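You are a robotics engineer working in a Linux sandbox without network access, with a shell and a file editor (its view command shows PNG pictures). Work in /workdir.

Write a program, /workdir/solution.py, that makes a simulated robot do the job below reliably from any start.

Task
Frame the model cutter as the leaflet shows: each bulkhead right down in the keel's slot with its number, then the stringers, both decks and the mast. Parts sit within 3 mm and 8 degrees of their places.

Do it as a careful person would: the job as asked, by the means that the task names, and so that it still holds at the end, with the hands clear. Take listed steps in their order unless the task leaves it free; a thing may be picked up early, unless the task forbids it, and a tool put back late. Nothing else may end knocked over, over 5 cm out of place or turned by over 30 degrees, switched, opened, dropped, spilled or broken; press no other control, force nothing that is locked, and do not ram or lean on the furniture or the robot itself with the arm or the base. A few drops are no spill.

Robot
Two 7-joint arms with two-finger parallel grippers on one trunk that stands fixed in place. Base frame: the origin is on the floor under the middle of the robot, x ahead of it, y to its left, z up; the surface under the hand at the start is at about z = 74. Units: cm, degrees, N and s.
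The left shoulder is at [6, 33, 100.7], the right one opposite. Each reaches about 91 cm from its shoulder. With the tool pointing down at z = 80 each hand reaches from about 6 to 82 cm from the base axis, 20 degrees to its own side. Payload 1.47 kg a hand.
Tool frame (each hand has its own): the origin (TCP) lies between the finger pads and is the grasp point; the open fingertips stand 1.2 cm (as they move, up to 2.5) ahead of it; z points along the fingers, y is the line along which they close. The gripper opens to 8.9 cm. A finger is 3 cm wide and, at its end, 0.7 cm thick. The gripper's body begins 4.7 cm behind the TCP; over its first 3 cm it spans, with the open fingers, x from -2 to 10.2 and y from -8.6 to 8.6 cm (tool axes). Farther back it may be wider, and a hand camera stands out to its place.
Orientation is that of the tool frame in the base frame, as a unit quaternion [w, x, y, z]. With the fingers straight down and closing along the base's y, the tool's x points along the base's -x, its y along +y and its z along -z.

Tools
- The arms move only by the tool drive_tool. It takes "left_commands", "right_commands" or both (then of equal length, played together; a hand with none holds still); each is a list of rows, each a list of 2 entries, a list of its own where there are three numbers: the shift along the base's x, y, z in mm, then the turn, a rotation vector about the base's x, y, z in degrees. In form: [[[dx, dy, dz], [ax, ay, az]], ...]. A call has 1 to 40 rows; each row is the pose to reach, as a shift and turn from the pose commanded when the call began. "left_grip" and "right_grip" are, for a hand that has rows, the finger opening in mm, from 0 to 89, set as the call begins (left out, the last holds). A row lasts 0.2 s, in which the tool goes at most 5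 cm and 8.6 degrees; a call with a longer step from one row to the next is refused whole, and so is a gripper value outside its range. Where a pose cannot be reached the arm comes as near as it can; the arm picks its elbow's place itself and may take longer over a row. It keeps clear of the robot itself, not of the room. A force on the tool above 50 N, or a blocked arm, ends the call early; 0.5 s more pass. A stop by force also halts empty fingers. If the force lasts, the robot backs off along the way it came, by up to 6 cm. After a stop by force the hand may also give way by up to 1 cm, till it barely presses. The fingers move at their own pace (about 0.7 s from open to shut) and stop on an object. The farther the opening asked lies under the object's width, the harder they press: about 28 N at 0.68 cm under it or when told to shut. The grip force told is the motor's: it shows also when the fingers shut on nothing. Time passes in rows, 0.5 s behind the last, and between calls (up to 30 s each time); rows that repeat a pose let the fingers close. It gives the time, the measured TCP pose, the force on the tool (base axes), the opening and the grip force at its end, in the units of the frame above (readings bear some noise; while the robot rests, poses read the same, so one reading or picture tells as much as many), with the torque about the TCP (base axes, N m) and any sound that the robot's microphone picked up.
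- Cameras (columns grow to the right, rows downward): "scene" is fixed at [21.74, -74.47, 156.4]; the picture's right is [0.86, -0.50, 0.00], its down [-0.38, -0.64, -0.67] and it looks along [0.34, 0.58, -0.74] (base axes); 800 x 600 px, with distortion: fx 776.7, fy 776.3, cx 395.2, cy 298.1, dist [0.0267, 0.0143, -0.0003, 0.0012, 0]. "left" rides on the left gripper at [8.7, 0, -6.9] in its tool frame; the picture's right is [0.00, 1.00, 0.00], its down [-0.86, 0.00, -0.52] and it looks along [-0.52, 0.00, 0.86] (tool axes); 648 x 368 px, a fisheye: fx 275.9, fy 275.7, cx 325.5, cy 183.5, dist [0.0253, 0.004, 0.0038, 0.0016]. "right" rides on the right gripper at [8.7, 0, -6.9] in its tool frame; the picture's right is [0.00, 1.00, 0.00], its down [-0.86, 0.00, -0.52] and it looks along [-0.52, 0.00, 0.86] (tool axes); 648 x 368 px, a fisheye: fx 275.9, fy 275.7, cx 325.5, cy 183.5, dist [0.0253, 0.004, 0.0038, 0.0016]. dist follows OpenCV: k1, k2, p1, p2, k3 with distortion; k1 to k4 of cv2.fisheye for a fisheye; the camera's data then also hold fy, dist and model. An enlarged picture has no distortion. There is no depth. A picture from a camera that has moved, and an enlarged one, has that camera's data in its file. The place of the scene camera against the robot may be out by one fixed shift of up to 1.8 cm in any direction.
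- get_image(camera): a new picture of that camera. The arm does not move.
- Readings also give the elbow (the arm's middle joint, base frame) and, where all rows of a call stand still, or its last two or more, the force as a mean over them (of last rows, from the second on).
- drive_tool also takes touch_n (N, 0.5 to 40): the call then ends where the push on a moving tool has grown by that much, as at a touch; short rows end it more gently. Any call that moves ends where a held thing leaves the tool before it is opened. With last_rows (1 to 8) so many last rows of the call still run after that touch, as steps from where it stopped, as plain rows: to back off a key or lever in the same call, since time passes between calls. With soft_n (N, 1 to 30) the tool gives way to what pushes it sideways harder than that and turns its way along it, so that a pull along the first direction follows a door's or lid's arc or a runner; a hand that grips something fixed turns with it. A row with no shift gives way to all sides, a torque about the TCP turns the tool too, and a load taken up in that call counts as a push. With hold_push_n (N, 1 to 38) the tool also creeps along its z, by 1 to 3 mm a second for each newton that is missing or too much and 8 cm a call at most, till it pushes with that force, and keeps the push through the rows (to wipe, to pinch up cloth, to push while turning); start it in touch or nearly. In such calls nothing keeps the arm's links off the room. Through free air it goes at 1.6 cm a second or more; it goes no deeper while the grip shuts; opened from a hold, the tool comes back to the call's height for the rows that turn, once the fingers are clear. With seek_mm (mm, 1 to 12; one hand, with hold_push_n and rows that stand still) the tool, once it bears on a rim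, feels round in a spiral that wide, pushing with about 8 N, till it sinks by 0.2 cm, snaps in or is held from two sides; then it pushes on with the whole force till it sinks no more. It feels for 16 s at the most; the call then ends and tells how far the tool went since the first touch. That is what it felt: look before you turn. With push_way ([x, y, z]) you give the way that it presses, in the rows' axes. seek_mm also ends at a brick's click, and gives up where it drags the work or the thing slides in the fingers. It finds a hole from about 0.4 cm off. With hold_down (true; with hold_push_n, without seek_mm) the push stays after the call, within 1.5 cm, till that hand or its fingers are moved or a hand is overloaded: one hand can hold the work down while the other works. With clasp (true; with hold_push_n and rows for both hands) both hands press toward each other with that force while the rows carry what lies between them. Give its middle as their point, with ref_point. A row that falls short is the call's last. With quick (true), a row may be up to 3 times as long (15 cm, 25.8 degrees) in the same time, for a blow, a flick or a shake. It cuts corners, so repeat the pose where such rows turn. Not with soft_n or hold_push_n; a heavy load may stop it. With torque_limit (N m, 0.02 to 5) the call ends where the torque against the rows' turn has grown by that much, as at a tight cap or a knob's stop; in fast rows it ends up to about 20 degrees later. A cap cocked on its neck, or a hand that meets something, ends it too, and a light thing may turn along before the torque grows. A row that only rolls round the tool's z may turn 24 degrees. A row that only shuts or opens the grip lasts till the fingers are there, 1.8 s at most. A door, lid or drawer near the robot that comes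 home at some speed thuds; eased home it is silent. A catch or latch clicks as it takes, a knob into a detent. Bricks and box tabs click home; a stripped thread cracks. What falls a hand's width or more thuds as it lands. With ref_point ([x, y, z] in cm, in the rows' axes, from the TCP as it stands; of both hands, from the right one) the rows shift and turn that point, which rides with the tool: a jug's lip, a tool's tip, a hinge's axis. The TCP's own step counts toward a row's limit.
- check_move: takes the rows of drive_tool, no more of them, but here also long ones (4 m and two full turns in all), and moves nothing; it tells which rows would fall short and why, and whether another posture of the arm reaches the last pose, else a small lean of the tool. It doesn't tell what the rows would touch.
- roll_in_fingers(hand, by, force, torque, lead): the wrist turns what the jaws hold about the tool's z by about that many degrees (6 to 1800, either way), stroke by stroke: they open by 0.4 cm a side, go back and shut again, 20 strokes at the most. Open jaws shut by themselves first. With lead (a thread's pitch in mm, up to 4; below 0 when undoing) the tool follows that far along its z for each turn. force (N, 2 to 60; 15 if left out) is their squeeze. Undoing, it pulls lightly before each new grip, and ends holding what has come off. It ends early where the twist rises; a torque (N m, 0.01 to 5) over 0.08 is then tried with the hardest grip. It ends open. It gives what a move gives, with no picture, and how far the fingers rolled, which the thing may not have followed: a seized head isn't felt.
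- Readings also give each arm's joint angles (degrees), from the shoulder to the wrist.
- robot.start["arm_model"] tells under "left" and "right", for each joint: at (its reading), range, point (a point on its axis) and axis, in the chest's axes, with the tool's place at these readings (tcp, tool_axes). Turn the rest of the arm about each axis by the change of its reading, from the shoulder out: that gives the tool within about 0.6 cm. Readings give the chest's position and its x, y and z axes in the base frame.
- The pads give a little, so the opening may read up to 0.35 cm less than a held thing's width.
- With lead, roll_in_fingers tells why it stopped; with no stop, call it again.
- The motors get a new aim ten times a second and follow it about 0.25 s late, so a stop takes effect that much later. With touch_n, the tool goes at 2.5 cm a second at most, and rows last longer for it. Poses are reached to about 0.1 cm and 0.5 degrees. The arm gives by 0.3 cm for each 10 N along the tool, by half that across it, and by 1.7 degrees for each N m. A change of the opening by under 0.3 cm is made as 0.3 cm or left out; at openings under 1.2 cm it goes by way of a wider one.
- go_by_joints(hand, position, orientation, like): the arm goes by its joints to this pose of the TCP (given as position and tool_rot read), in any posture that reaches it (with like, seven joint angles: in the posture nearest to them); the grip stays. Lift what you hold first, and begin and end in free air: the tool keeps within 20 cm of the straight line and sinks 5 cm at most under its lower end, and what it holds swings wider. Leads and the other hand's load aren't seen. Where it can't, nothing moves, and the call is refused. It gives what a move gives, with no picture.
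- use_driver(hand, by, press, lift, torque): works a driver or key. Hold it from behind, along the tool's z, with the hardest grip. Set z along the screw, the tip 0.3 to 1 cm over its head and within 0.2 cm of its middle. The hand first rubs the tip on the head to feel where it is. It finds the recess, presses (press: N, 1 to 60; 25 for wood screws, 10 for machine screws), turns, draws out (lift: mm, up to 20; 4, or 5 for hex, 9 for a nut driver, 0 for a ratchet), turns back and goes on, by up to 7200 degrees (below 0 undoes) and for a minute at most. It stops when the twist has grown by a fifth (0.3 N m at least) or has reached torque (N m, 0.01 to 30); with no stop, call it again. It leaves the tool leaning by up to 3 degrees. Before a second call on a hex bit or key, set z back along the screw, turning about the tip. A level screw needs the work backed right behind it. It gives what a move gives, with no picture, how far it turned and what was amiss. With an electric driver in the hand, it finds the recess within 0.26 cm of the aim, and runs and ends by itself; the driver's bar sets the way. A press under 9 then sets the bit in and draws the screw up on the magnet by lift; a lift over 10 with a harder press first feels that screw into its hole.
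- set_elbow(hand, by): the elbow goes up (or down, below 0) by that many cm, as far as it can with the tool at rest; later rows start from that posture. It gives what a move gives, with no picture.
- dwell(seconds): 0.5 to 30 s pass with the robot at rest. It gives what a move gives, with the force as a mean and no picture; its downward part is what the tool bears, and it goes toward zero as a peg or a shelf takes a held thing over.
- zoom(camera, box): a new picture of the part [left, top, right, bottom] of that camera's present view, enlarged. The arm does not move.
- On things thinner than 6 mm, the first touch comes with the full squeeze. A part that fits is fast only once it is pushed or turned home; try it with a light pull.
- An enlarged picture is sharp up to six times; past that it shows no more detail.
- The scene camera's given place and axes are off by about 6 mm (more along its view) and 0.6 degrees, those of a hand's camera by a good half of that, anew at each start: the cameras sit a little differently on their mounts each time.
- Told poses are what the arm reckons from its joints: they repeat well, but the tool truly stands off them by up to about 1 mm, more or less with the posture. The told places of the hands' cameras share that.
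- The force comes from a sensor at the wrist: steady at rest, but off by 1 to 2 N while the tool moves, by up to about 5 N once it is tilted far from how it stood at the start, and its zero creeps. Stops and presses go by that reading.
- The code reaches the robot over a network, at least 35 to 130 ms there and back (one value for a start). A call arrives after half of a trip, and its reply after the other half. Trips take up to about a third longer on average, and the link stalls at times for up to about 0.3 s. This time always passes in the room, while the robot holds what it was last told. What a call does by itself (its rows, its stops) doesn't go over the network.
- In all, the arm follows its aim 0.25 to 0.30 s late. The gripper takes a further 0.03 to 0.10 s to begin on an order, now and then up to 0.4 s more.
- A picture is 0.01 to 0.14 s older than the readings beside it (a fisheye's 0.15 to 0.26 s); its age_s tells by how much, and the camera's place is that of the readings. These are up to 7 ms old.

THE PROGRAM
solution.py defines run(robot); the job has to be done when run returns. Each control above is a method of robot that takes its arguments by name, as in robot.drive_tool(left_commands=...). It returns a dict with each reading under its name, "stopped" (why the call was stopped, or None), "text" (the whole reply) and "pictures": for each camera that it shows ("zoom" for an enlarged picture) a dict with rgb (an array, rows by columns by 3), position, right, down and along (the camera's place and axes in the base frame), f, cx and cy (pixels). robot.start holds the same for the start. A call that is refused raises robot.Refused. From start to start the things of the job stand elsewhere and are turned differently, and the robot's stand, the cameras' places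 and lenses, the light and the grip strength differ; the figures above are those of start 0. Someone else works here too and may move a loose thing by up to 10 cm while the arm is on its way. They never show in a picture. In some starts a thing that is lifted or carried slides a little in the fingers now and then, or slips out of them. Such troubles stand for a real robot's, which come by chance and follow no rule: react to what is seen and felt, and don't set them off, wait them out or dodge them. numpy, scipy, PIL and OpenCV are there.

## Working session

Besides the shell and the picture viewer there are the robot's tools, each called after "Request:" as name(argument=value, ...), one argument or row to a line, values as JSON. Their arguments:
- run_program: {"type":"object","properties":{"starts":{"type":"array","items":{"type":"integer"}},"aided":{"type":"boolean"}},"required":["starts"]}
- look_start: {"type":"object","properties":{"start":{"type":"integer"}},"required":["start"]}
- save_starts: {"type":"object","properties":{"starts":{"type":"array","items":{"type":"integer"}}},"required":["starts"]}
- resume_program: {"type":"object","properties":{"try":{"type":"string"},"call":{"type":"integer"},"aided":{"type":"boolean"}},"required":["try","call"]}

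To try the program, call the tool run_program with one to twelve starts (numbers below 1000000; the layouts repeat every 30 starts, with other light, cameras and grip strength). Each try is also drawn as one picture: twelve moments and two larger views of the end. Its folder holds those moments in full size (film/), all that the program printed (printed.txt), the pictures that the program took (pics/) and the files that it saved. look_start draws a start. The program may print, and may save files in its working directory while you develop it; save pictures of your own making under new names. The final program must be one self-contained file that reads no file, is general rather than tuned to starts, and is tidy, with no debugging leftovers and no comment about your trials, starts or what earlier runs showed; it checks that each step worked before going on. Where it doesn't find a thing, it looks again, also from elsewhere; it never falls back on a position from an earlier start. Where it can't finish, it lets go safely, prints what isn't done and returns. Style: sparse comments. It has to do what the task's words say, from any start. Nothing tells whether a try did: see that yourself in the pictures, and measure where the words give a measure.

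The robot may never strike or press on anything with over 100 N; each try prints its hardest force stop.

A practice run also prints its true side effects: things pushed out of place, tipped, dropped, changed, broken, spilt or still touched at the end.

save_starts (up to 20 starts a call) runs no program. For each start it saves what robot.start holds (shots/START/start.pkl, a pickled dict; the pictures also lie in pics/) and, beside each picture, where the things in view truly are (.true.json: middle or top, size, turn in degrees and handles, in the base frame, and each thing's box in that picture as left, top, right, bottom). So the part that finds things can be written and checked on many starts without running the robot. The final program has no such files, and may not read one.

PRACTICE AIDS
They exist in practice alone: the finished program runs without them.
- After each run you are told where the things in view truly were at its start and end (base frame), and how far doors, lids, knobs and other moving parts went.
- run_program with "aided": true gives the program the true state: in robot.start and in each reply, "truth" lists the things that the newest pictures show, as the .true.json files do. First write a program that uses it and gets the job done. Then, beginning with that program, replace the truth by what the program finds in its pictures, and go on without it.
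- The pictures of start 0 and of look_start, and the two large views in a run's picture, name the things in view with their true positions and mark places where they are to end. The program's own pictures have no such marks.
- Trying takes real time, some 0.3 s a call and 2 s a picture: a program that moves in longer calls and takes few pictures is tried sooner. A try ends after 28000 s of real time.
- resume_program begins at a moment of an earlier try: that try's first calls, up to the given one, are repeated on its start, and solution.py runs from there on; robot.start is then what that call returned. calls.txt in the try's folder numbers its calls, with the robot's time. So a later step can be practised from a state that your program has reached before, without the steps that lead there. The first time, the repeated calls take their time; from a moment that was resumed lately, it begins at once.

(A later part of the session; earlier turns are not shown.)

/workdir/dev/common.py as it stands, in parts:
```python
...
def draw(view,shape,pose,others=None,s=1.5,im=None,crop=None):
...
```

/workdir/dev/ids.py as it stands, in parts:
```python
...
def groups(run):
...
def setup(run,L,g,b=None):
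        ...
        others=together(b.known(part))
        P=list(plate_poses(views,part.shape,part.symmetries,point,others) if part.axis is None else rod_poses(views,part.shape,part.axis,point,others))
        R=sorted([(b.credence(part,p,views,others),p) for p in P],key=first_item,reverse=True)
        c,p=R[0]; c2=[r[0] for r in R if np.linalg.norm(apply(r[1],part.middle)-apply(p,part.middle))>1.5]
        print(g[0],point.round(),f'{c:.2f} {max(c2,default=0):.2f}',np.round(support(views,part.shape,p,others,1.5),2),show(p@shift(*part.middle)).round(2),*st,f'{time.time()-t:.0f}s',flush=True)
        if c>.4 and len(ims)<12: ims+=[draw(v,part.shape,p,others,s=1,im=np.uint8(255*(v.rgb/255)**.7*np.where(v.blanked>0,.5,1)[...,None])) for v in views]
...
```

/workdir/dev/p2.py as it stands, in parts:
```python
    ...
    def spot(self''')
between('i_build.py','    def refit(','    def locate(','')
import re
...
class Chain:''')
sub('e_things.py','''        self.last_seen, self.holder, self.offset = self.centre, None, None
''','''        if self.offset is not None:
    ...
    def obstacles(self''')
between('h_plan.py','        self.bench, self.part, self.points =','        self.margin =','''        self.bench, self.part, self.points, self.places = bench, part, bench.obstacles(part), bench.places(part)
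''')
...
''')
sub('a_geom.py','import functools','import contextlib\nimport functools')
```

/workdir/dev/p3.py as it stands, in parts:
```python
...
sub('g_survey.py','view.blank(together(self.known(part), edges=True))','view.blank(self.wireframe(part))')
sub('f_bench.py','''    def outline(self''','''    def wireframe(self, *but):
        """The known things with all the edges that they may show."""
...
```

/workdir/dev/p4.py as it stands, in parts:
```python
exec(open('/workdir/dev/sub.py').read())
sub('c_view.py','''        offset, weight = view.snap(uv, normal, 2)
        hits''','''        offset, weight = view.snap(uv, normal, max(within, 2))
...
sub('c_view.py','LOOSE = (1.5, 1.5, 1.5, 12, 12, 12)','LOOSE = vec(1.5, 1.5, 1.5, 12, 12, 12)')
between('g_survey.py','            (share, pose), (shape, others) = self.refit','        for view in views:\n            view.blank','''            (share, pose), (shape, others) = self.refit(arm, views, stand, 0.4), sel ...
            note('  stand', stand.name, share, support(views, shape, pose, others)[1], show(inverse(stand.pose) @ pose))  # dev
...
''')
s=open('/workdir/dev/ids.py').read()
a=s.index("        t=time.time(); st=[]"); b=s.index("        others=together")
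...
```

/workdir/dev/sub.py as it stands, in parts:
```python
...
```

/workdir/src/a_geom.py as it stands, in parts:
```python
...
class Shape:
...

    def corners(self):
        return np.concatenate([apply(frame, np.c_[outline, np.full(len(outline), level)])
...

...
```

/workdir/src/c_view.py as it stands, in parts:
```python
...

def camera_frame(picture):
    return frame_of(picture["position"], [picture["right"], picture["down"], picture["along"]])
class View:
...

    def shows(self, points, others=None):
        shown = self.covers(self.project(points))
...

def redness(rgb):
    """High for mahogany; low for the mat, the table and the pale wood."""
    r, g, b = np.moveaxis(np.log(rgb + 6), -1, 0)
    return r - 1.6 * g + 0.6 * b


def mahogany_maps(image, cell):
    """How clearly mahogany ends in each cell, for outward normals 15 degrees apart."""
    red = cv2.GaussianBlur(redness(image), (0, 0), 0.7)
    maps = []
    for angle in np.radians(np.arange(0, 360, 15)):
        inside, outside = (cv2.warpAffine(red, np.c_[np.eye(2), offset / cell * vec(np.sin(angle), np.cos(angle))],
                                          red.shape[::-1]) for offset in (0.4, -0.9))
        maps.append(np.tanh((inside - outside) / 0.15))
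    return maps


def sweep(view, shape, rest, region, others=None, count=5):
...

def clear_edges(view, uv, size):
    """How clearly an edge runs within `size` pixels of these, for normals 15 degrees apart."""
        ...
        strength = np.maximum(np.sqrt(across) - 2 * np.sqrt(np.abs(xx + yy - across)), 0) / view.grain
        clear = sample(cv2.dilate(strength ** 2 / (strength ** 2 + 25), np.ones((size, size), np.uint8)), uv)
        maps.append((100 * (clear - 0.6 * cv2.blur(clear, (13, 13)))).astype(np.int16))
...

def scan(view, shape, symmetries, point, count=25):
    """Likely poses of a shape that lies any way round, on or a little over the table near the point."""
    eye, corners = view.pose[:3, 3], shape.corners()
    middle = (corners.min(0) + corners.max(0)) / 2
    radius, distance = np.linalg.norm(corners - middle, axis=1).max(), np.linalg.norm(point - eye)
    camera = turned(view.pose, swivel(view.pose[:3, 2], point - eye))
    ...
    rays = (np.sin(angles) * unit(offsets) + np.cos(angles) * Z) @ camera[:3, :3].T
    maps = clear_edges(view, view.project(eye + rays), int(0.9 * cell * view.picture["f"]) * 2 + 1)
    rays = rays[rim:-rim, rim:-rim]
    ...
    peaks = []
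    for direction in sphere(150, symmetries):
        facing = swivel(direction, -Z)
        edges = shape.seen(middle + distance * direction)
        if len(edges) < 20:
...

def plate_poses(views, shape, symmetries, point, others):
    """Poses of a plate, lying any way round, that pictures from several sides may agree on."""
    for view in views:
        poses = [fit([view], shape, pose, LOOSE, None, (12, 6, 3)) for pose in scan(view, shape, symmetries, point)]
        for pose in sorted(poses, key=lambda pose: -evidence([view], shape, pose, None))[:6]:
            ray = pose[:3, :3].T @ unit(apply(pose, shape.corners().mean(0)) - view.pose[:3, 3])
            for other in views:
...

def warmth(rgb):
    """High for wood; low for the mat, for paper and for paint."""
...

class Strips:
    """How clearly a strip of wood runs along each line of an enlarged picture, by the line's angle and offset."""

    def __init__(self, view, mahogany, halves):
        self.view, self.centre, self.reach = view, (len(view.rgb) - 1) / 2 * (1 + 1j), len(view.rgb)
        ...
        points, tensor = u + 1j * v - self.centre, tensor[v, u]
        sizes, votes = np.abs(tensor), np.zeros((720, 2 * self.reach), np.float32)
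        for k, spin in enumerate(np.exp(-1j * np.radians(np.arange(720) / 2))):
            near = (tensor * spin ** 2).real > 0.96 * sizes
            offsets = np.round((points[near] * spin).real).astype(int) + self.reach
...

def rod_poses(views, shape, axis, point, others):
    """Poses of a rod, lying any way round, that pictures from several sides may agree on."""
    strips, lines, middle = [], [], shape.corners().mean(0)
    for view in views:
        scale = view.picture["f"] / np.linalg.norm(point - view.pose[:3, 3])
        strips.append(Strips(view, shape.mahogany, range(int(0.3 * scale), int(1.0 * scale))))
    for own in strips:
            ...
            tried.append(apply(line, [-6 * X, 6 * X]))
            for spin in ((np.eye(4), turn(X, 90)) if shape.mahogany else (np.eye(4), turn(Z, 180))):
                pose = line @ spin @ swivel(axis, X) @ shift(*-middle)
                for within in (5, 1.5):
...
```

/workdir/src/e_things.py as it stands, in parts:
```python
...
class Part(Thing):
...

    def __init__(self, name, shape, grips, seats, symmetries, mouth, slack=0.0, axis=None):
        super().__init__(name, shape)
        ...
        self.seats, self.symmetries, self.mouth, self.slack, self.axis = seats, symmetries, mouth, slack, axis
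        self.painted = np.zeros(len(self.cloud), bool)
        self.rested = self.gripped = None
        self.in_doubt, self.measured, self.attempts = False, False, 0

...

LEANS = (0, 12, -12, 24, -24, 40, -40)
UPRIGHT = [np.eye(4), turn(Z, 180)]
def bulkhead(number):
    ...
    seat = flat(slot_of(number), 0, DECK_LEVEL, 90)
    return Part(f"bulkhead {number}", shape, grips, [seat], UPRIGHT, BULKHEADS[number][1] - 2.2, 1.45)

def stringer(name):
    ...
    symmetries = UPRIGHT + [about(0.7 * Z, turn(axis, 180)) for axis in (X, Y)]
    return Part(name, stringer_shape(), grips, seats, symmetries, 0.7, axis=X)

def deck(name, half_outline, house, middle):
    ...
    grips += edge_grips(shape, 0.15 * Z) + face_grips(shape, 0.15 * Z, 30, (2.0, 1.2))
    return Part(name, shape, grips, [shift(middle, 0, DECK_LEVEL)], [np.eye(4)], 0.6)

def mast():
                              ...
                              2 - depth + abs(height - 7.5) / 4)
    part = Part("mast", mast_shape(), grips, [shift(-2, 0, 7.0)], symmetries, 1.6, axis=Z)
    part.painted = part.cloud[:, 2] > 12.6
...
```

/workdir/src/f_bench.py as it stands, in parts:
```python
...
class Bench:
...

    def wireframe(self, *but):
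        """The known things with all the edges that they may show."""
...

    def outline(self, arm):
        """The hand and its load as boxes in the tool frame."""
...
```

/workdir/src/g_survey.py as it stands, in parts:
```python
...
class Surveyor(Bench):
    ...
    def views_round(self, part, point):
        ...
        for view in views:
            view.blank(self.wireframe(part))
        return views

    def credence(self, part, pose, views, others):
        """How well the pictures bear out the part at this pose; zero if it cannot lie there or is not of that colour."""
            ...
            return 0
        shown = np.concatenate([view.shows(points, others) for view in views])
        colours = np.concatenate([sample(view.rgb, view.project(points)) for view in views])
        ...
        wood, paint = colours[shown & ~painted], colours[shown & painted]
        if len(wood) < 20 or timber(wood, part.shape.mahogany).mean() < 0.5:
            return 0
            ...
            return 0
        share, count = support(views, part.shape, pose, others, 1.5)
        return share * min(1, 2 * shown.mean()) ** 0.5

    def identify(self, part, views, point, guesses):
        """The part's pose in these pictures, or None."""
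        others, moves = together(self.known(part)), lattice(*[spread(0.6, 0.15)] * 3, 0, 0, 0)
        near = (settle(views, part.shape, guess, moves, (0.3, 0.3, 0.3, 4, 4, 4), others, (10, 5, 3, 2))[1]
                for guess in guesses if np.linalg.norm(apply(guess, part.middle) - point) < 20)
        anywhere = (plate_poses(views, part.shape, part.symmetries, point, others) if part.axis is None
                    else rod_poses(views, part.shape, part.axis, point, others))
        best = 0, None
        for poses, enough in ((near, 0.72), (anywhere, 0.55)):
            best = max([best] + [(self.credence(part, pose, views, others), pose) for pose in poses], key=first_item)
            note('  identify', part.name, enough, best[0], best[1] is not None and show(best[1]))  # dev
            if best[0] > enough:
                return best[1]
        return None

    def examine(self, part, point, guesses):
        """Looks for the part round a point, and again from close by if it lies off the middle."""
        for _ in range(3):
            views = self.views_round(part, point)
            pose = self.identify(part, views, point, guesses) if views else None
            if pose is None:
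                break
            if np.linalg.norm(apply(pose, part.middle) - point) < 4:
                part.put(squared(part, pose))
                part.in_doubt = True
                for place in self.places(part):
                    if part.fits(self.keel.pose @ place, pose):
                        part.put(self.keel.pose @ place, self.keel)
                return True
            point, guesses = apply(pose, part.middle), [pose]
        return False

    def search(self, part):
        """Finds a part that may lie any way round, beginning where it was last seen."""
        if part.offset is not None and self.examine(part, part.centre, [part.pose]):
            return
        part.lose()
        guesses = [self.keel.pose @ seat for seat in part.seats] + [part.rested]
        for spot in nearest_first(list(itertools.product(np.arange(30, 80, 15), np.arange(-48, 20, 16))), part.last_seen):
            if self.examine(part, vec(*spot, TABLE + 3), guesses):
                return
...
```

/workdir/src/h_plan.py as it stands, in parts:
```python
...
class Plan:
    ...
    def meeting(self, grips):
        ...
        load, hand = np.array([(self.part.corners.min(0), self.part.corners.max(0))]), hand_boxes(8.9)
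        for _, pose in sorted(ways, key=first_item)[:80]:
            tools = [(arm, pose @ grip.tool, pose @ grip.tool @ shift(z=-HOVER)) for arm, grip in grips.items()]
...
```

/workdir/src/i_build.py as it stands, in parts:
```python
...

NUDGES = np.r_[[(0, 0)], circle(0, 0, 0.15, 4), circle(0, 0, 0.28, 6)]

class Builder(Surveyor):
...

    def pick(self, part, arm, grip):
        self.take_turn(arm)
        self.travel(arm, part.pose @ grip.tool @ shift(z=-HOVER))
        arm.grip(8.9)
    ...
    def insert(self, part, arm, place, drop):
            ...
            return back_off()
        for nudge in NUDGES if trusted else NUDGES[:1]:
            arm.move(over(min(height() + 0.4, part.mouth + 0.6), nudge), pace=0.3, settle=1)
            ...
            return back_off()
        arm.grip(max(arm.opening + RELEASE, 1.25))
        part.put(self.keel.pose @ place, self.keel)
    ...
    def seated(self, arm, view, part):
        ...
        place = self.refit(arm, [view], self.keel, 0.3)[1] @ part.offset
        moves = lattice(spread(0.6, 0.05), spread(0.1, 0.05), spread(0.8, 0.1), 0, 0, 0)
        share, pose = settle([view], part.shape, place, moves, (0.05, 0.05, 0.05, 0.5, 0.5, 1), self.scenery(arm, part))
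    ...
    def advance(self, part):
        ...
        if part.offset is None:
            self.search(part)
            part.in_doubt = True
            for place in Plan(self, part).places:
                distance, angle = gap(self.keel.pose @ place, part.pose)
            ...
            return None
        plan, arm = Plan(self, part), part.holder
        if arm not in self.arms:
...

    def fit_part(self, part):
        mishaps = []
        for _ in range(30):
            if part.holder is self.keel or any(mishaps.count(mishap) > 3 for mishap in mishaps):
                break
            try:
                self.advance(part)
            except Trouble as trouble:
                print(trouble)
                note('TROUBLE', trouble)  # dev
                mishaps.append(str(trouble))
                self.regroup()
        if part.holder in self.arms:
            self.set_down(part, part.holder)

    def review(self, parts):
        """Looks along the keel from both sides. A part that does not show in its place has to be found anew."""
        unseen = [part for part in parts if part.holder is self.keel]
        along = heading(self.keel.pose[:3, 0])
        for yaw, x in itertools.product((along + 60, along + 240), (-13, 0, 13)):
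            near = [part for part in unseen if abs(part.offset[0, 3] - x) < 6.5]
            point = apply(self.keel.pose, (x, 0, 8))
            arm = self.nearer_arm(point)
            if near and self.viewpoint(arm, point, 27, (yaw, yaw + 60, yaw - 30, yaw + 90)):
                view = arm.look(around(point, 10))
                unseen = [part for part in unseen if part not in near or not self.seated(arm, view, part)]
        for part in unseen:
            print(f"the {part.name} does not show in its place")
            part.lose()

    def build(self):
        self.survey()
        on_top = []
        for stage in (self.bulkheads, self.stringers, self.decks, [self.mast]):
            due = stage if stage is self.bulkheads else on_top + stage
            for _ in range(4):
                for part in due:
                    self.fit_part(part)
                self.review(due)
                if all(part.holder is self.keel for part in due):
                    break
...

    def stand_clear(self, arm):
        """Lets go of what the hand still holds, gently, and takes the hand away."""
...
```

View /workdir/dev/m.png

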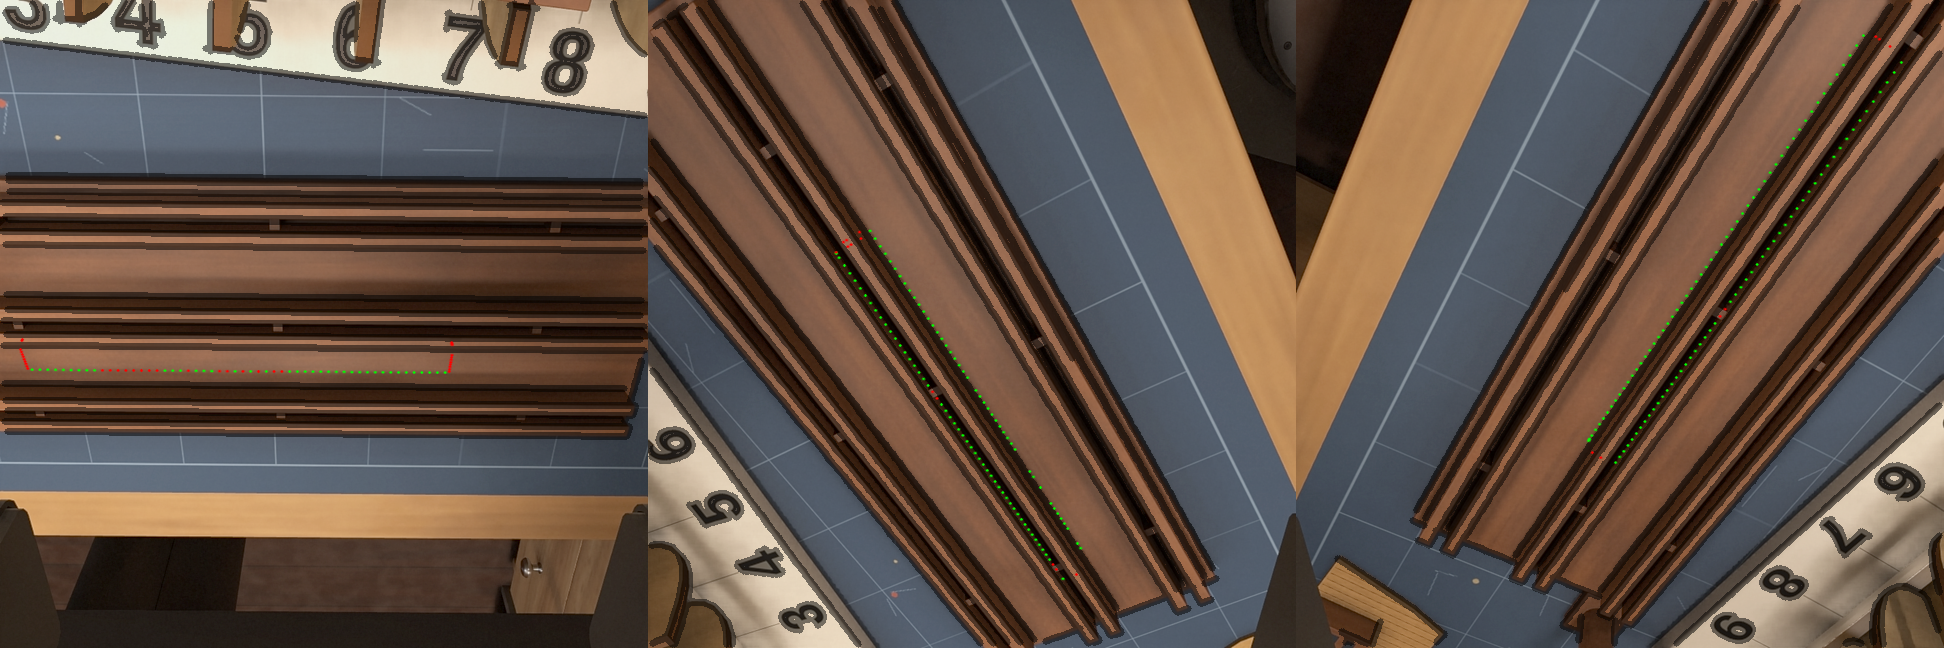

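```bash
cd /workdir && cat > dev/p5.py <<'E'
exec(open('/workdir/dev/sub.py').read())
between('g_survey.py','        share, count = support(views, part.shape, pose, others, 1.5)\n        return share *','    def identify','''        share = support(views, part.shape, pose, others, 1.5)[0]
        if part.axis is not None:
            share = min(share, 0.25 + support(views, part.shape.across(part.axis), pose, others, 1.5)[0])
        return share * min(1, 2 * shown.mean()) ** 0.5

''')
sub('a_geom.py','''    def corners(self):''','''    def across(self, axis):
        """The shape with only those edges that run across the axis."""
        shape = Shape().add(self)
        shape.edges = self.edges[np.abs(self.edges[:, 1] @ axis) < 0.5]
        return shape

    def corners(self):''')
between('g_survey.py','    def identify','    def search','''    def identify(self, part, views, point, guesses):
        """The part's likeliest pose in these pictures, after its credence."""
        others, moves = together(self.known(part)), lattice(*[spread(0.6, 0.15)] * 3, 0, 0, 0)
        near = (settle(views, part.shape, guess, moves, (0.3, 0.3, 0.3, 4, 4, 4), others, (10, 5, 3, 2))[1]
                for guess in guesses if np.linalg.norm(apply(guess, part.middle) - point) < 20)
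        anywhere = (plate_poses(views, part.shape, part.symmetries, point, others) if part.axis is None
                    else rod_poses(views, part.shape, part.axis, point, others))
        best = 0, None
        for poses in (near, anywhere):
            if best[0] < 0.72:
                best = max([best] + [(self.credence(part, pose, views, others), pose) for pose in poses], key=first_item)
                note('  identify', part.name, poses is near, best[0], best[1] is not None and show(best[1]))  # dev
        if best[1] is not None: [e.update(part=best[1], name=part.name) for e in LOG[-len(views):]]  # dev
        return best

    def examine(self, part, point, guesses):
        """Looks for the part round a point, and again round the part itself if it lies off the middle."""
        for _ in range(3):
            views = self.views_round(part, point)
            credence, pose = self.identify(part, views, point, guesses) if views else (0, None)
            if credence < 0.42:
                break
            if np.linalg.norm(apply(pose, part.middle) - point) < 4:
                if credence < 0.55:
                    break
                part.put(squared(part, pose))
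                part.in_doubt = True
                for place in self.places(part):
                    if part.fits(self.keel.pose @ place, pose):
                        part.put(self.keel.pose @ place, self.keel)
                return True
            point, guesses = apply(pose, part.middle), [pose]
        return False

''')
s=open('/workdir/dev/ids.py').read()
s=s.replace("        R=sorted(","        if 'seat' in sys.argv: P=[settle(views,part.shape,b.keel.pose@g,lattice(*[spread(0.6, 0.15)] * 3, 0, 0, 0),(0.3, 0.3, 0.3, 4, 4, 4), others, (10, 5, 3, 2))[1] for g in part.seats]\n        R=sorted(")
s=s.replace("P=list(plate","P=[] if 'seat' in sys.argv else list(plate").replace("show(p@shift(*part.middle))","show((inverse(b.keel.pose) if 'seat' in sys.argv else np.eye(4))@p@shift(*part.middle))")
open('/workdir/dev/ids.py','w').write(s)
E
python dev/p5.py; grep -n "recognised\|confirmed\|TROUBLE" runs/018_start3/notes.txt | cut -c1-110 | head -12
(python dev/ids.py 020_start1 "first stringer" 94-125 > dev/o1.txt 2>&1;python dev/ids.py 020_start1 "first stringer" 94-107 seat >> dev/o1.txt 2>&1) &  (python dev/ids.py 020_start4 "first stringer" 77-107 > dev/o2.txt 2>&1; python dev/ids.py 020_start4 "first stringer" 90-107 seat >> dev/o2.txt 2>&1; python dev/ids.py 020_start3 mast 114-114 seat >> dev/o2.txt 2>&1; python dev/ids.py 020_start3 mast 114-135 >> dev/o2.txt 2>&1); wait; cat dev/o1.txt dev/o2.txt | cut -c1-110
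```

```text
153:[63 617] TROUBLE the right arm did not get to its goal: stopped in row 4 (right hand): the held thing left
154:[66 634] recognised first stringer (0.91 606) [72.62 6.33 73.96 0.12 -0.64 164.83]
155:[69 662] confirmed (0.98 552) [72.61 6.34 73.97 0.07 -0.64 164.82]
159:[70 684] TROUBLE the right arm did not get to its goal: stopped in row 4 (right hand): the held thing left
160:[73 699] recognised first stringer (0.99 606) [71.74 5.84 73.97 0.27 0.18 -14.68]
161:[76 732] confirmed (0.98 616) [71.75 5.84 73.97 0.51 0.02 -14.7]
189:[89 859] TROUBLE the fore deck is not as it was
94 [ 59. -15.  77.] 0.91 0.38 [  0.91 429.  ] [ 59.37 -15.29  83.19  -1.11  -0.91  83.82] 9s
97 [ 50. -17.  77.] 0.37 0.32 [  0.37 380.  ] [ 43.55 -17.    77.58  50.59  53.52  75.78] 11s
100 [ 58. -18.  77.] 0.36 0.31 [  0.51 343.  ] [ 59.47 -15.62  83.22  87.66  78.72  54.79] 7s
103 [ 55. -13.  76.] 0.73 0.25 [  0.79 262.  ] [ 59.41 -14.95  83.16  -0.08  -0.06  83.78] 11s
106 [58. -3. 77.] 0.46 0.44 [  0.5 216. ] [ 49.22  -8.53  77.34  72.59 -64.36 -76.01] 12s
109 [59. 17. 73.] 0.00 0.00 [ 0.88 33.  ] [54.85 35.95 71.16 -7.88 -0.42 -0.41] 5s
112 [ 73. -18.  77.] 0.00 0.00 [  0.51 418.  ] [ 84.14 -30.43  71.32   5.45 -20.1   99.82] 8s
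115 [ 69. -23.  83.] 0.50 0.31 [  0.59 148.  ] [ 58.73 -21.67  83.23  42.69 -47.99 -86.64] 7s
118 [ 43. -18.  77.] 0.66 0.47 [  0.76 328.  ] [ 43.59 -13.23  77.46  60.63  55.7   79.71] 10s
121 [ 34. -18.  80.] 0.49 0.31 [  0.79 261.  ] [ 44.17 -16.23  77.28  64.36 -66.56 -70.81] 8s
124 [ 58. -33.  77.] 0.43 0.38 [  0.61 144.  ] [ 49.6  -24.93  82.03  71.69 -71.5  -68.89] 8s
94 [ 59. -15.  77.] 0.92 0.00 [  0.92 429.  ] [ 0.05 -2.84  9.17  1.18 -0.09 -0.25] 4s
97 [ 50. -17.  77.] 0.40 0.00 [  0.63 100.  ] [ 0.01 -2.79  9.12  2.76 -0.18 -0.18] 3s
100 [ 58. -18.  77.] 0.92 0.00 [  0.92 364.  ] [ 0.02 -2.84  9.15  1.28 -0.08 -0.25] 4s
103 [ 55. -13.  76.] 0.82 0.00 [  0.82 259.  ] [ 0.08 -2.85  9.15 -0.23  0.07 -0.25] 3s
106 [58. -3. 77.] 0.74 0.00 [  0.95 234.  ] [ 0.06 -2.83  9.17  1.77 -0.04 -0.16] 3s
77 [ 62. -43.  77.] 0.77 0.00 [  0.77 536.  ] [ 57.23 -41.89  74.63   3.01   0.1    1.97] 10s
80 [ 57. -42.  75.] 0.86 0.00 [  0.86 606.  ] [  57.24  -41.92   74.63   -0.05   -1.77 -178.  ] 8s
90 [ 60. -16.  77.] 0.72 0.30 [  0.72 427.  ] [ 59.94 -16.51  83.09   0.77  -0.93 -87.51] 9s
93 [72. -9. 74.] 0.22 0.00 [ 0.39 84.  ] [ 59.88 -11.82  83.19  42.72  42.07 -76.75] 6s
95 [ 58. -18.  77.] 0.48 0.27 [  0.48 400.  ] [ 59.62 -16.52  83.45  65.79 -63.26 -69.95] 8s
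98 [ 68. -21.  82.] 0.36 0.22 [  0.41 209.  ] [ 59.61 -18.71  83.79  -5.35   0.28 -85.72] 6s
101 [ 73. -18.  77.] 0.00 0.00 [  0.44 467.  ] [ 77.3  -31.97  70.35  -0.48  20.33 -80.7 ] 7s
104 [58. -3. 77.] 0.52 0.16 [  0.76 162.  ] [ 59.99 -16.54  83.09  -0.54  -0.69  92.72] 8s
107 [68. -6. 82.] 0.50 0.13 [  0.73 180.  ] [ 59.95 -16.53  83.18  -0.03  -0.77 -87.55] 9s
90 [ 60. -16.  77.] 0.72 0.00 [  0.72 426.  ] [ 0.01  2.91  9.12  0.89 -0.06 -0.29] 2s
93 [72. -9. 74.] 0.35 0.00 [ 0.98 53.  ] [-0.05  3.08  8.56  3.45 -1.06 -0.36] 1s
95 [ 58. -18.  77.] 0.79 0.00 [  0.79 402.  ] [-0.    2.92  9.13  0.6  -0.16 -0.36] 2s
98 [ 68. -21.  82.] 0.62 0.00 [  0.68 247.  ] [-0.04  2.92  9.12  0.36 -0.01 -0.37] 2s
101 [ 73. -18.  77.] 0.22 0.00 [ 0.67 42.  ] [ 0.02  2.89  9.17 -1.07  0.12 -0.39] 1s
104 [58. -3. 77.] 0.52 0.00 [  0.77 162.  ] [ 0.03  2.93  9.15  0.27 -0.08 -0.12] 2s
107 [68. -6. 82.] 0.51 0.00 [  0.76 180.  ] [ 0.    2.92  9.19  0.29 -0.48 -0.35] 2s
114 [ 64. -20.  77.] 0.18 0.00 [ 0.98 86.  ] [-1.81 -0.21 14.49  1.5   1.45  0.11] 2s
114 [ 64. -20.  77.] 0.00 0.00 [  0.77 161.  ] [ 72.71 -28.86  80.39  66.93  71.12 -71.33] 13s
117 [ 49. -12.  76.] 0.00 0.00 [ 0.72 50.  ] [ 62.62 -21.83  76.07  58.41 102.38 -35.98] 11s
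120 [ 58. -18.  77.] 0.00 0.00 [ 0.28 39.  ] [ 71.84  -2.51  78.15  64.04  70.41 -74.34] 12s
123 [ 50. -12.  77.] 0.00 0.00 [ 0.56 55.  ] [ 61.34  -9.02  77.94 -71.5   91.58  50.12] 11s
126 [ 73. -18.  77.] 0.30 0.00 [  0.38 260.  ] [ 71.13 -22.58  74.59  64.66  85.16 -80.27] 14s
130 [ 82. -28.  77.] 0.35 0.00 [  0.49 307.  ] [ 71.46 -32.7   75.36  69.75  66.84 -67.35] 13s
133 [ 81. -11.  77.] 0.34 0.33 [  0.45 258.  ] [ 71.42 -18.45  75.33  60.38  81.58 -80.91] 14s
```

```bash
cd /workdir && cat > dev/p6.py <<'E'
exec(open('/workdir/dev/sub.py').read())
between('g_survey.py','    def credence','        shown = np.conc','''    def rests(self, part, pose, others):
        """Whether the part could lie so: borne by the table or by other things, and not inside them."""
        points = apply(pose, part.cloud)
        borne = points[(points[:, 2] < TABLE + 0.35) | (cKDTree(self.obstacles(part)).query(points)[0] < 0.45), :2]
        return (len(borne) > 0 and points[:, 2].min() > TABLE - 0.35 and others.hides(points, points + 0.001).mean() < 0.3
                and cv2.pointPolygonTest(cv2.convexHull(np.float32(borne)), points.mean(0)[:2], True) > -1.5)

    def credence(self, part, pose, views, others):
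        """How well the pictures' edges and colours bear out the part at this pose."""
        if not self.rests(part, pose, others):
            return 0
        points = apply(pose, part.cloud)
''')
sub('i_build.py','''            part.lose()
            raise Trouble(f"the {part.name} is not as it was")
        stopped = arm.move(shift(z=HOVER)''','''            self.search(part)
            raise Trouble(f"the {part.name} was not as it had been")
        stopped = arm.move(shift(z=HOVER)''')
sub('i_build.py','''    def pick(self, part, arm, grip):
''','''    def pick(self, part, arm, grip):
        part.rested = part.pose
''')
sub('g_survey.py','for seat in part.seats] + [part.rested]','for seat in part.seats] + part.haunts')
sub('i_build.py','        part.rested = part.pose\n','        part.haunts = part.haunts[:1] + [part.pose]\n')
sub('e_things.py','        self.rested = self.gripped = None\n        self.in_doubt, self.measured, self.attempts = False, False, 0','        self.haunts, self.gripped = [], None\n        self.in_doubt, self.measured, self.attempts, self.blocked = False, False, 0, 0')
sub('i_build.py','NUDGES = np.r_[[(0, 0)], circle(0, 0, 0.15, 4), circle(0, 0, 0.28, 6)]','NUDGES = np.r_[[(0, 0), (0, 0)], circle(0, 0, 0.15, 4)]')
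between('i_build.py','        for nudge in NUDGES if','        arm.grip(max(arm.opening + RELEASE','''        nudge = NUDGES[part.blocked % len(NUDGES)]
        arm.move(over(part.mouth + 0.6, nudge), pace=0.3, settle=1)
        stopped = arm.move(over(drop or -0.6, nudge), pace=0.13, touch_n=8)
        note('  push', nudge, drop, show(inverse(self.keel.pose @ place) @ part.pose), arm.force, bool(stopped))  # dev
        if height() > drop + 0.25 and arm.holding:
            part.blocked += 1
            return back_off()
''')
sub('i_build.py','''            part.lose()
            raise Trouble(f"the {part.name} does not show in its place")
        return None
''','''            self.search(part)
        return None
''')
sub('i_build.py','spread(0.1, 0.05), spread(0.8, 0.1), 0, 0, 0)','spread(0.1, 0.05), np.arange(0, 0.9, 0.1), 0, 0, 0)')
between('i_build.py','''            self.search(part)
            part.in_doubt = True''','        plan, arm = Plan','''            return self.search(part)
''')
sub('i_build.py','''                part.lose()
                raise Trouble(f"no hand''','''                self.search(part)
                raise Trouble(f"no hand''')
between('i_build.py','    def fit_part(','    def stand_clear(','''    def fit_part(self, part):
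        mishaps = []
        for _ in range(30):
            if part.holder is self.keel or any(mishaps.count(mishap) > 2 for mishap in mishaps):
                break
            try:
                self.advance(part)
            except Trouble as trouble:
                print(trouble)
                note('TROUBLE', trouble)  # dev
                mishaps += [str(trouble)] * (3 if isinstance(trouble, Lost) else 1)
                self.regroup()
        if part.holder in self.arms:
            self.set_down(part, part.holder)

    def review(self, parts):
        """Looks along the keel from both sides. A part that does not show in its place is searched for."""
        unseen = [part for part in parts if part.holder is self.keel]
        along = heading(self.keel.pose[:3, 0])
        for yaw, x in itertools.product((along + 60, along + 240), (-13, 0, 13)):
            near = [part for part in unseen if abs(part.offset[0, 3] - x) < 6.5]
            point = apply(self.keel.pose, (x, 0, 8))
            arm = self.nearer_arm(point)
            if near and self.viewpoint(arm, point, 27, (yaw, yaw + 60, yaw - 30, yaw + 90)):
                view = arm.look(around(point, 10))
                unseen = [part for part in unseen if part not in near or not self.seated(arm, view, part)]
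        for part in unseen:
            with contextlib.suppress(Trouble):
                self.search(part)

    def build(self):
        self.survey()
        on_top = []
        for stage in (self.bulkheads, self.stringers, self.decks, [self.mast]):
            due = stage if stage is self.bulkheads else on_top + stage
            for _ in range(3):
                for part in due:
                    self.fit_part(part)
                self.review(due)
                if all(part.holder is self.keel for part in due):
                    break
            else:
                raise Trouble("a part cannot be fitted")
            on_top = [part for part in due if part not in self.bulkheads]

''')
sub('h_plan.py','''        for _, pose in sorted(ways, key=first_item)[:80]:''','''        ways = [(cost + self.part.attempts // 2 * np.sin(k * self.part.attempts), pose) for k, (cost, pose) in enumerate(ways)]
        for _, pose in sorted(ways, key=first_item)[:80]:''')
E
python dev/p6.py; grep -n "self.seated\|part.lose()" src/*.py | cut -c1-140; (python dev/ids.py 020_start1 "first stringer" 94-125 > dev/o1.txt 2>&1) & (python dev/ids.py 020_start1 "bulkhead 6" 44-50 ; python dev/ids.py 020_start4 "bulkhead 4" 40-45; python dev/ids.py 018_start3 "fore deck" 90-99;  for n in 1 2 3 4; do :; done) > dev/o2.txt 2>&1; wait; cat dev/o1.txt dev/o2.txt | cut -c1-110; grep -h "recognised" runs/017*/notes.txt | cut -c1-100
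```

```text
src/g_survey.py:233:        part.lose()
src/i_build.py:173:        if not self.seated(arm, arm.look(apply(part.pose, 1.3 * part.corners)), part):
src/i_build.py:215:                part.lose()
src/i_build.py:247:                    part.lose()
src/i_build.py:276:                unseen = [part for part in unseen if part not in near or not self.seated(arm, view, part)]
src/i_build.py:301:            part.lose()
94 [ 59. -15.  77.] 0.91 0.38 [  0.91 429.  ] [ 59.37 -15.29  83.19  -1.11  -0.91  83.82] 13s
97 [ 50. -17.  77.] 0.00 0.00 [ 0. 13.] [43.58  5.54 76.87 -1.99  7.92 88.91] 12s
100 [ 58. -18.  77.] 0.36 0.31 [  0.51 343.  ] [ 59.47 -15.62  83.22  87.66  78.72  54.79] 12s
103 [ 55. -13.  76.] 0.73 0.19 [  0.79 262.  ] [ 59.41 -14.95  83.16  -0.08  -0.06  83.78] 12s
106 [58. -3. 77.] 0.42 0.34 [  0.5 208. ] [ 49.14  -7.65  77.26 -18.11  -9.39  90.08] 11s
109 [59. 17. 73.] 0.00 0.00 [ 0.88 33.  ] [54.85 35.95 71.16 -7.88 -0.42 -0.41] 7s
112 [ 73. -18.  77.] 0.00 0.00 [  0.51 418.  ] [ 84.14 -30.43  71.32   5.45 -20.1   99.82] 11s
115 [ 69. -23.  83.] 0.50 0.31 [  0.59 148.  ] [ 58.73 -21.67  83.23  42.69 -47.99 -86.64] 11s
118 [ 43. -18.  77.] 0.47 0.36 [  0.61 258.  ] [ 43.86 -26.42  76.96  -1.95  -2.78  89.77] 11s
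121 [ 34. -18.  80.] 0.31 0.28 [  0.71 186.  ] [ 44.12 -18.    77.33   4.35  -4.9  -90.03] 11s
124 [ 58. -33.  77.] 0.12 0.00 [ 0.29 70.  ] [ 49.1  -15.99  77.09  -3.45   3.25  93.8 ] 9s
44 [40. -4. 77.] 0.93 0.00 [  0.93 913.  ] [39.95 -4.   78.01 -0.15 -0.12 89.67] 30s
47 [40. -4. 78.] 0.96 0.00 [  0.96 917.  ] [ 39.93  -3.99  78.01   0.03   0.01 -90.37] 25s
40 [ 36. -27.  77.] 0.26 0.00 [  0.26 638.  ] [ 35.85 -25.91  80.66 -63.07 -87.94 -77.14] 27s
43 [ 36. -27.  78.] 0.85 0.23 [  0.85 846.  ] [ 35.71 -26.73  78.    -0.07  -0.19 -86.58] 24s
90 [49.  7. 77.] 0.88 0.00 [   0.88 1061.  ] [ 54.31  10.49  74.85  -0.19  -0.5  114.42] 41s
[23 142] recognised bulkhead 1 (0.98 474) [57.75 -3.98 81.2 -0.04 -0.15 -28.55]
[30 216] recognised bulkhead 1 (0.94 539) [55.87 8.2 74.27 61.12 81.65 81.79]
[25 157] recognised bulkhead 1 (0.49 668) [49.03 -0.96 76.99 -103.95 -6.77 139.8]
[31 200] recognised bulkhead 1 (0.93 661) [48.92 -1.03 76.52 1.05 -75.27 1.3]
[45 323] recognised bulkhead 2 (0.77 814) [45 -13.54 76.54 -66.64 -73.64 73.55]
[52 399] recognised bulkhead 3 (0.91 911) [61.85 -12.69 81.25 -0.73 127 -127.32]
[59 468] recognised bulkhead 4 (0.85 830) [49.39 -14.65 76.73 -72.99 -12.75 43.13]
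```

```bash
cd /workdir && cat > dev/plates.sh <<'E'
(python dev/ids.py 017_start1 "bulkhead 1" 21-21; python dev/ids.py 017_start1 "bulkhead 1" 28-28;  python dev/ids.py 017_start6 "bulkhead 1" 23-23; python dev/ids.py 020_start4 "bulkhead 4" 40-40) > dev/o1.txt 2>&1 &
(python dev/ids.py 017_start6 "bulkhead 2" 43-43; python dev/ids.py 017_start6 "bulkhead 3" 50-50; python dev/ids.py 017_start6 "bulkhead 4" 57-57 ) > dev/o2.txt 2>&1; wait; cat dev/o1.txt dev/o2.txt | cut -c1-110
E
bash dev/plates.sh
```

```text
21 [58. -4. 77.] 0.98 0.00 [  0.98 452.  ] [ 57.75  -3.99  78.4   -0.07  -0.15 -28.5 ] 23s
28 [63. -1. 77.] 0.94 0.00 [  0.94 539.  ] [53.19  7.39 74.29 61.12 81.65 81.79] 23s
23 [60. -1. 77.] 0.94 0.00 [  0.94 677.  ] [  51.64   -0.97   75.81  109.21    1.54 -141.5 ] 21s
40 [ 36. -27.  77.] 0.26 0.00 [  0.26 638.  ] [ 35.85 -25.91  80.66 -63.07 -87.94 -77.14] 25s
43 [ 47. -13.  77.] 0.77 0.00 [  0.77 778.  ] [ 47.84 -13.25  76.55 -66.62 -73.65  73.51] 28s
50 [62. -8. 77.] 0.90 0.00 [  0.9 958. ] [  61.83   -9.49   81.25   -0.69  127.02 -127.31] 28s
57 [ 54. -18.  77.] 0.85 0.21 [  0.85 788.  ] [ 51.14 -17.14  75.75 -72.99 -12.75  43.14] 27s
```

```bash
cd /workdir && cat > dev/rk.py <<'E'
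sys_argv=__import__('sys').argv[:]; __import__('sys').argv=sys_argv[:1]
exec(open('/workdir/dev/ids.py').read())
run,name,i=sys_argv[1].split(':'); T=twist(np.array(eval(sys_argv[2]),float))
L,G=groups(run); g=[g for g in G if g[0]==int(i)][0]
b,a,views,point=setup(run,L,g); part=[p for p in b.parts if name in p.name][0]; part.holder=part.offset=None
views=replay(b,part,views,point); T=T@shift(*-part.middle); others=together(b.known(part))
T=fit(views,part.shape,T,LOOSE,others); print(b.credence(part,T,views,others))
for v in views:
    P=scan(v,part.shape,part.symmetries,point,80); eye=v.pose[:3,3]
    def d(p): return min((np.linalg.norm(v.project(apply(p@s,part.corners))-v.project(apply(T,part.corners)),axis=1).mean(),gap(p@s,T)[1]) for s in part.symmetries)
    D=[d(p) for p in P]; k=np.argsort([x[0] for x in D])[:3]; print([(int(j),round(D[j][0]),round(D[j][1])) for j in k],support([v],part.shape,T,others,1.5),evidence([v],part.shape,T,None))
    F=[fit([v],part.shape,p,LOOSE,None,(12,6,3)) for p in P[:25]]; E=[evidence([v],part.shape,p,None) for p in F]
    print('   ',[(int(j),round(E[j]),round(d(F[j])[0])) for j in np.argsort(E)[::-1][:7]])
grid([draw(v,part.shape,T,others,s=1,im=np.uint8(255*(v.rgb/255)**.7*np.where(v.blanked>0,.5,1)[...,None])) for v in views],3)
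E
python dev/rk.py "020_start4:bulkhead 4:40" "[35.71,-26.73,78,-0.07,-0.19,-86.58]"
```

```text
0.7888631481911325
[(66, 28, 28), (2, 33, 44), (30, 43, 70)] (np.float64(0.868421052631579), 190) 104.1
    [(5, 65, 282), (21, 62, 69), (14, 47, 42), (0, 37, 299), (6, 36, 99), (9, 33, 237), (15, 32, 93)]
[(29, 9, 7), (13, 30, 22), (1, 45, 38)] (np.float64(0.7391304347826086), 322) 129.1
    [(19, 70, 268), (1, 62, 49), (0, 53, 262), (6, 45, 262), (24, 41, 262), (16, 39, 262), (11, 38, 85)]
[(31, 17, 12), (65, 33, 165), (47, 43, 41)] (np.float64(0.8243727598566308), 279) 133.4
    [(1, 57, 297), (14, 54, 308), (4, 42, 295), (22, 41, 52), (12, 38, 188), (18, 36, 93), (7, 35, 240)]
```

View /workdir/dev/m.png

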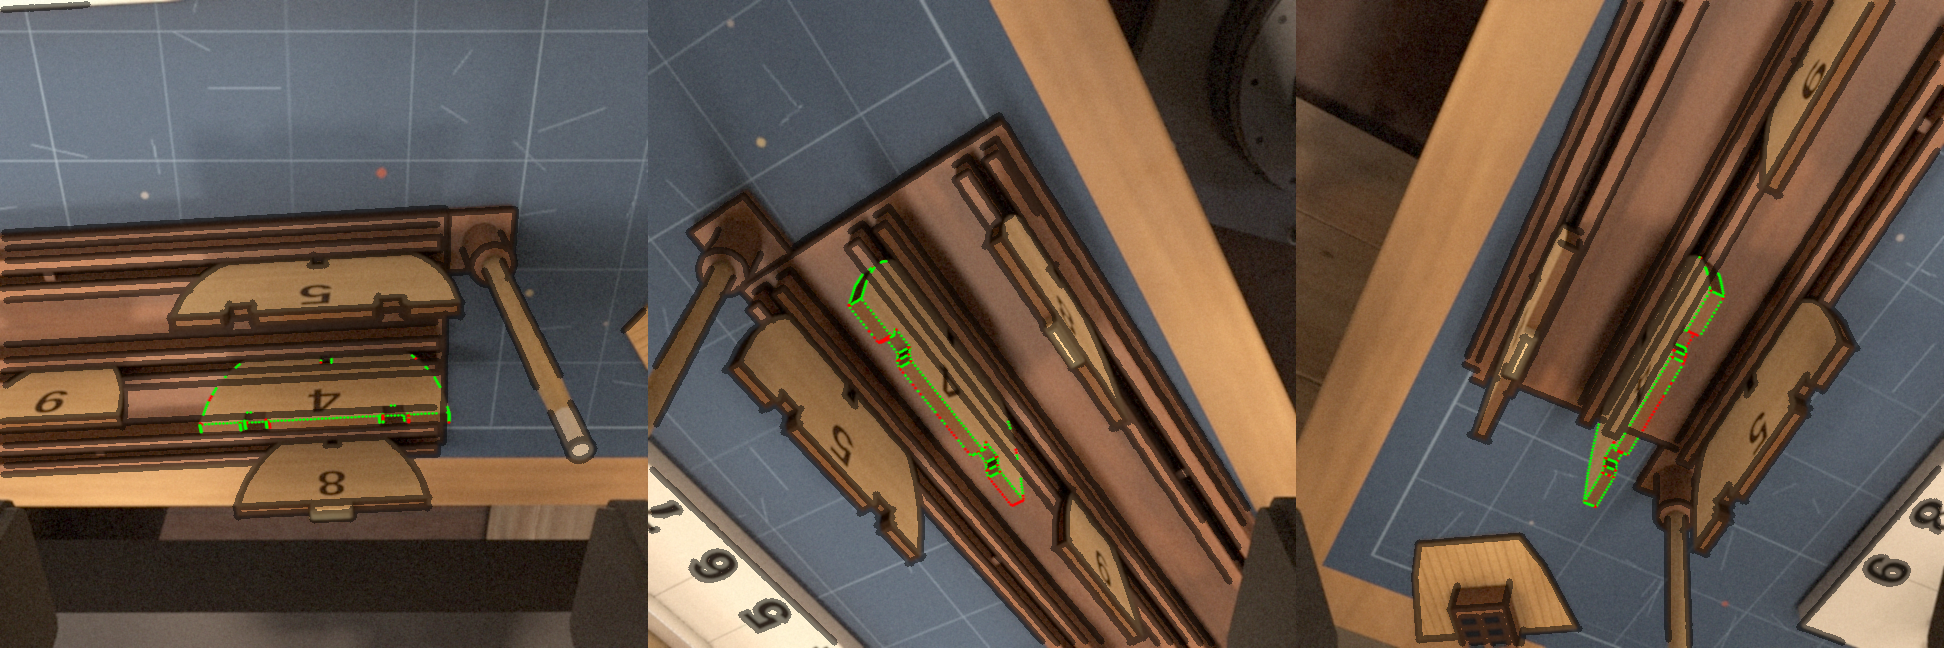

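```bash
cd /workdir && cat > dev/p7.py <<'E'
exec(open('/workdir/dev/sub.py').read())
between('c_view.py','def warmth(rgb)','class Strips','')
between('c_view.py','def redness(rgb)','def mahogany_maps','')
sub('c_view.py','def camera_frame(','''def redness(rgb):
    """High for mahogany; low for the mat, the table and the pale wood."""
    r, g, b = np.moveaxis(np.log(rgb + 6), -1, 0)
    return r - 1.6 * g + 0.6 * b


def warmth(rgb):
    """High for wood; low for the mat, for paper and for paint."""
    return np.log((rgb[..., 0] + 3) / (rgb[..., 2] + 3))


def timber(rgb, hues):
    """Where the colour is that of wood with a redness in this range."""
    return (warmth(rgb) > 0.68) & (redness(rgb) > hues[0]) & (redness(rgb) < hues[1])


def camera_frame(''')
sub('c_view.py','''    def shows(self''','''    def edges_of(self, hues):
        """The gradients beside wood of these hues, squared as complex numbers and in units of the grain."""
        wood = cv2.medianBlur(np.uint8(timber(cv2.blur(self.rgb, (3, 3)), hues)), 7)
        return ((self.du + 1j * self.dv) ** 2).sum(2) / self.grain ** 2 * cv2.dilate(wood, np.ones((7, 7), np.uint8))

    def shows(self''')
between('c_view.py','def clear_edges','        clear = sample','''def clear_edges(view, hues, uv, size):
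    """How clearly an edge of such wood runs within `size` pixels of these, for normals 15 degrees apart."""
    gradients, maps = view.edges_of(hues), []
    for angle in np.radians(np.arange(0, 180, 15)):
        across = np.abs(np.abs(gradients) + (gradients * np.exp(-2j * angle)).real).astype(np.float32) / 2
        strength = np.maximum(np.sqrt(across) - 2 * np.sqrt(np.abs(np.abs(gradients) - across)), 0)
''')
sub('c_view.py','def scan(view, shape, symmetries, point, count=25):\n    """Likely poses of a shape that','def scan(view, part, point, count=30):\n    """Likely poses of a part that')
sub('c_view.py','    eye, corners = view.pose[:3, 3], shape.corners()\n    middle = (corners.min(0) + corners.max(0)) / 2\n    radius, distance = np.linalg.norm(corners','    eye, middle = view.pose[:3, 3], part.middle\n    radius, distance = np.linalg.norm(part.corners')
sub('c_view.py','clear_edges(view, view.project','clear_edges(view, part.hues, view.project')
sub('c_view.py','sphere(150, symmetries):','sphere(150, part.symmetries):')
sub('c_view.py','edges = shape.seen(middle + distance','edges = part.shape.seen(middle + distance')
sub('c_view.py','''def plate_poses(views, shape, symmetries, point, others):
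    """Poses of a plate, lying any way round, that pictures from several sides may agree on."""
''','''def plate_poses(views, part, point, others):
    """Poses of a plate, lying any way round, that pictures from several sides may agree on."""
    shape = part.shape
''')
sub('c_view.py','scan(view, shape, symmetries, point)]','scan(view, part, point)]')
sub('c_view.py','apply(pose, shape.corners().mean(0))','apply(pose, part.middle)')
between('c_view.py','    def __init__(self, view, mahogany, halves)','        sizes, votes','''    def __init__(self, view, hues, halves):
        self.view, self.centre, self.reach = view, (len(view.rgb) - 1) / 2 * (1 + 1j), len(view.rgb)
        gradients = view.edges_of(hues)
        v, u = np.nonzero(np.abs(gradients) > 9)
        points, gradients = u + 1j * v - self.centre, gradients[v, u]
''')
sub('c_view.py','sizes, votes = np.abs(tensor)','sizes, votes = np.abs(gradients)')
sub('c_view.py','near = (tensor * spin','near = (gradients * spin')
sub('c_view.py','def rod_poses(views, shape, axis, point, others):','def rod_poses(views, part, point, others):')
sub('c_view.py','strips, lines, middle = [], [], shape.corners().mean(0)','shape, axis, strips, lines = part.shape, part.axis, [], []')
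sub('c_view.py','Strips(view, shape.mahogany,','Strips(view, part.hues,')
sub('c_view.py','''            for spin in ((np.eye(4), turn(X, 90)) if shape.mahogany else (np.eye(4), turn(Z, 180))):
                pose = line @ spin @ swivel(axis, X) @ shift(*-middle)''','''            for spin in (np.eye(4), turn(Z, 180) if part.painted.any() else turn(X, 90)):
                pose = line @ spin @ swivel(axis, X) @ shift(*-part.middle)''')
between('g_survey.py','        anywhere = (','        best = 0, None','''        anywhere = (plate_poses if part.axis is None else rod_poses)(views, part, point, others)
''')
sub('g_survey.py','timber(wood, part.shape.mahogany)','timber(wood, part.hues)')
between('f_bench.py','    def wireframe','    def outline','''    def lookalikes(self, part):
        """The edges of known things that the part's colour does not rule out."""
        if part.hues is PALE:
            return together(self.known(part, self.rack), edges=True)
        return together(self.known(part), edges=True).add(rack_seams(), self.rack.pose)

''')
sub('g_survey.py','self.wireframe(part)','self.lookalikes(part)')
sub('e_things.py','mouth, slack=0.0, axis=None):','hues, mouth, slack=0.0, axis=None):')
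sub('e_things.py','        self.painted = np.zeros(len(self.cloud), bool)','        self.hues, self.painted = hues, np.zeros(len(self.cloud), bool)')
sub('e_things.py','UPRIGHT, BULKHEADS','UPRIGHT, PALE, BULKHEADS')
sub('e_things.py','symmetries, 0.7, axis','symmetries, RED, 0.7, axis')
sub('e_things.py','[np.eye(4)], 0.6)','[np.eye(4)], MIXED, 0.6)')
sub('e_things.py','symmetries, 1.6, axis','symmetries, PALE, 1.6, axis')
sub('e_things.py','LEANS = (','PALE, RED, MIXED = (-1, 0.24), (0.14, 1), (-1, 1)\nLEANS = (')
s=open('/workdir/dev/ids.py').read()
import re
s=re.sub(r'list\(plate_poses.*others\)\)\n','list((plate_poses if part.axis is None else rod_poses)(views,part,point,others))\n',s); open('/workdir/dev/ids.py','w').write(s)
E
python dev/p7.py; sed -i 's/scan(v,part.shape,part.symmetries,point,80)/scan(v,part,point,80)/' dev/rk.py; bash dev/plates.sh;  python dev/ids.py 018_start3 "fore deck" 90-99 &  python dev/ids.py 020_start4 "first stringer" 77-90; wait
```

```text
21 [58. -4. 77.] 0.98 0.32 [  0.98 483.  ] [ 57.74  -3.98  78.4   -0.06  -0.14 -28.51] 25s
28 [63. -1. 77.] 0.94 0.33 [  0.94 539.  ] [53.19  7.39 74.29 61.11 81.65 81.79] 23s
23 [60. -1. 77.] 0.94 0.00 [  0.94 691.  ] [ 51.64  -0.97  75.81   1.05 -75.32   1.34] 24s
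40 [ 36. -27.  77.] 0.81 0.25 [   0.81 1062.  ] [ 35.72 -26.71  77.96   0.02   0.18  93.32] 28s
43 [ 47. -13.  77.] 0.79 0.00 [  0.79 936.  ] [ 47.84 -13.25  76.55 -66.58 -73.6   73.54] 29s
50 [62. -8. 77.] 0.90 0.35 [  0.9 958. ] [  61.83   -9.49   81.25   -0.69  127.02 -127.31] 28s
57 [ 54. -18.  77.] 0.85 0.28 [  0.85 882.  ] [ 51.14 -17.14  75.75 -72.98 -12.74  43.13] 29s
77 [ 62. -43.  77.] 0.77 0.00 [  0.77 536.  ] [ 57.23 -41.89  74.63   3.01   0.1    1.97] 11s
80 [ 57. -42.  75.] 0.86 0.00 [  0.86 606.  ] [  57.24  -41.92   74.63   -0.05   -1.77 -178.  ] 12s
90 [ 60. -16.  77.] 0.72 0.30 [  0.72 427.  ] [ 59.94 -16.51  83.09   0.77  -0.93 -87.51] 9s
90 [49.  7. 77.] 0.88 0.38 [   0.88 1061.  ] [ 54.31  10.49  74.85  -0.19  -0.5  114.42] 40s
```

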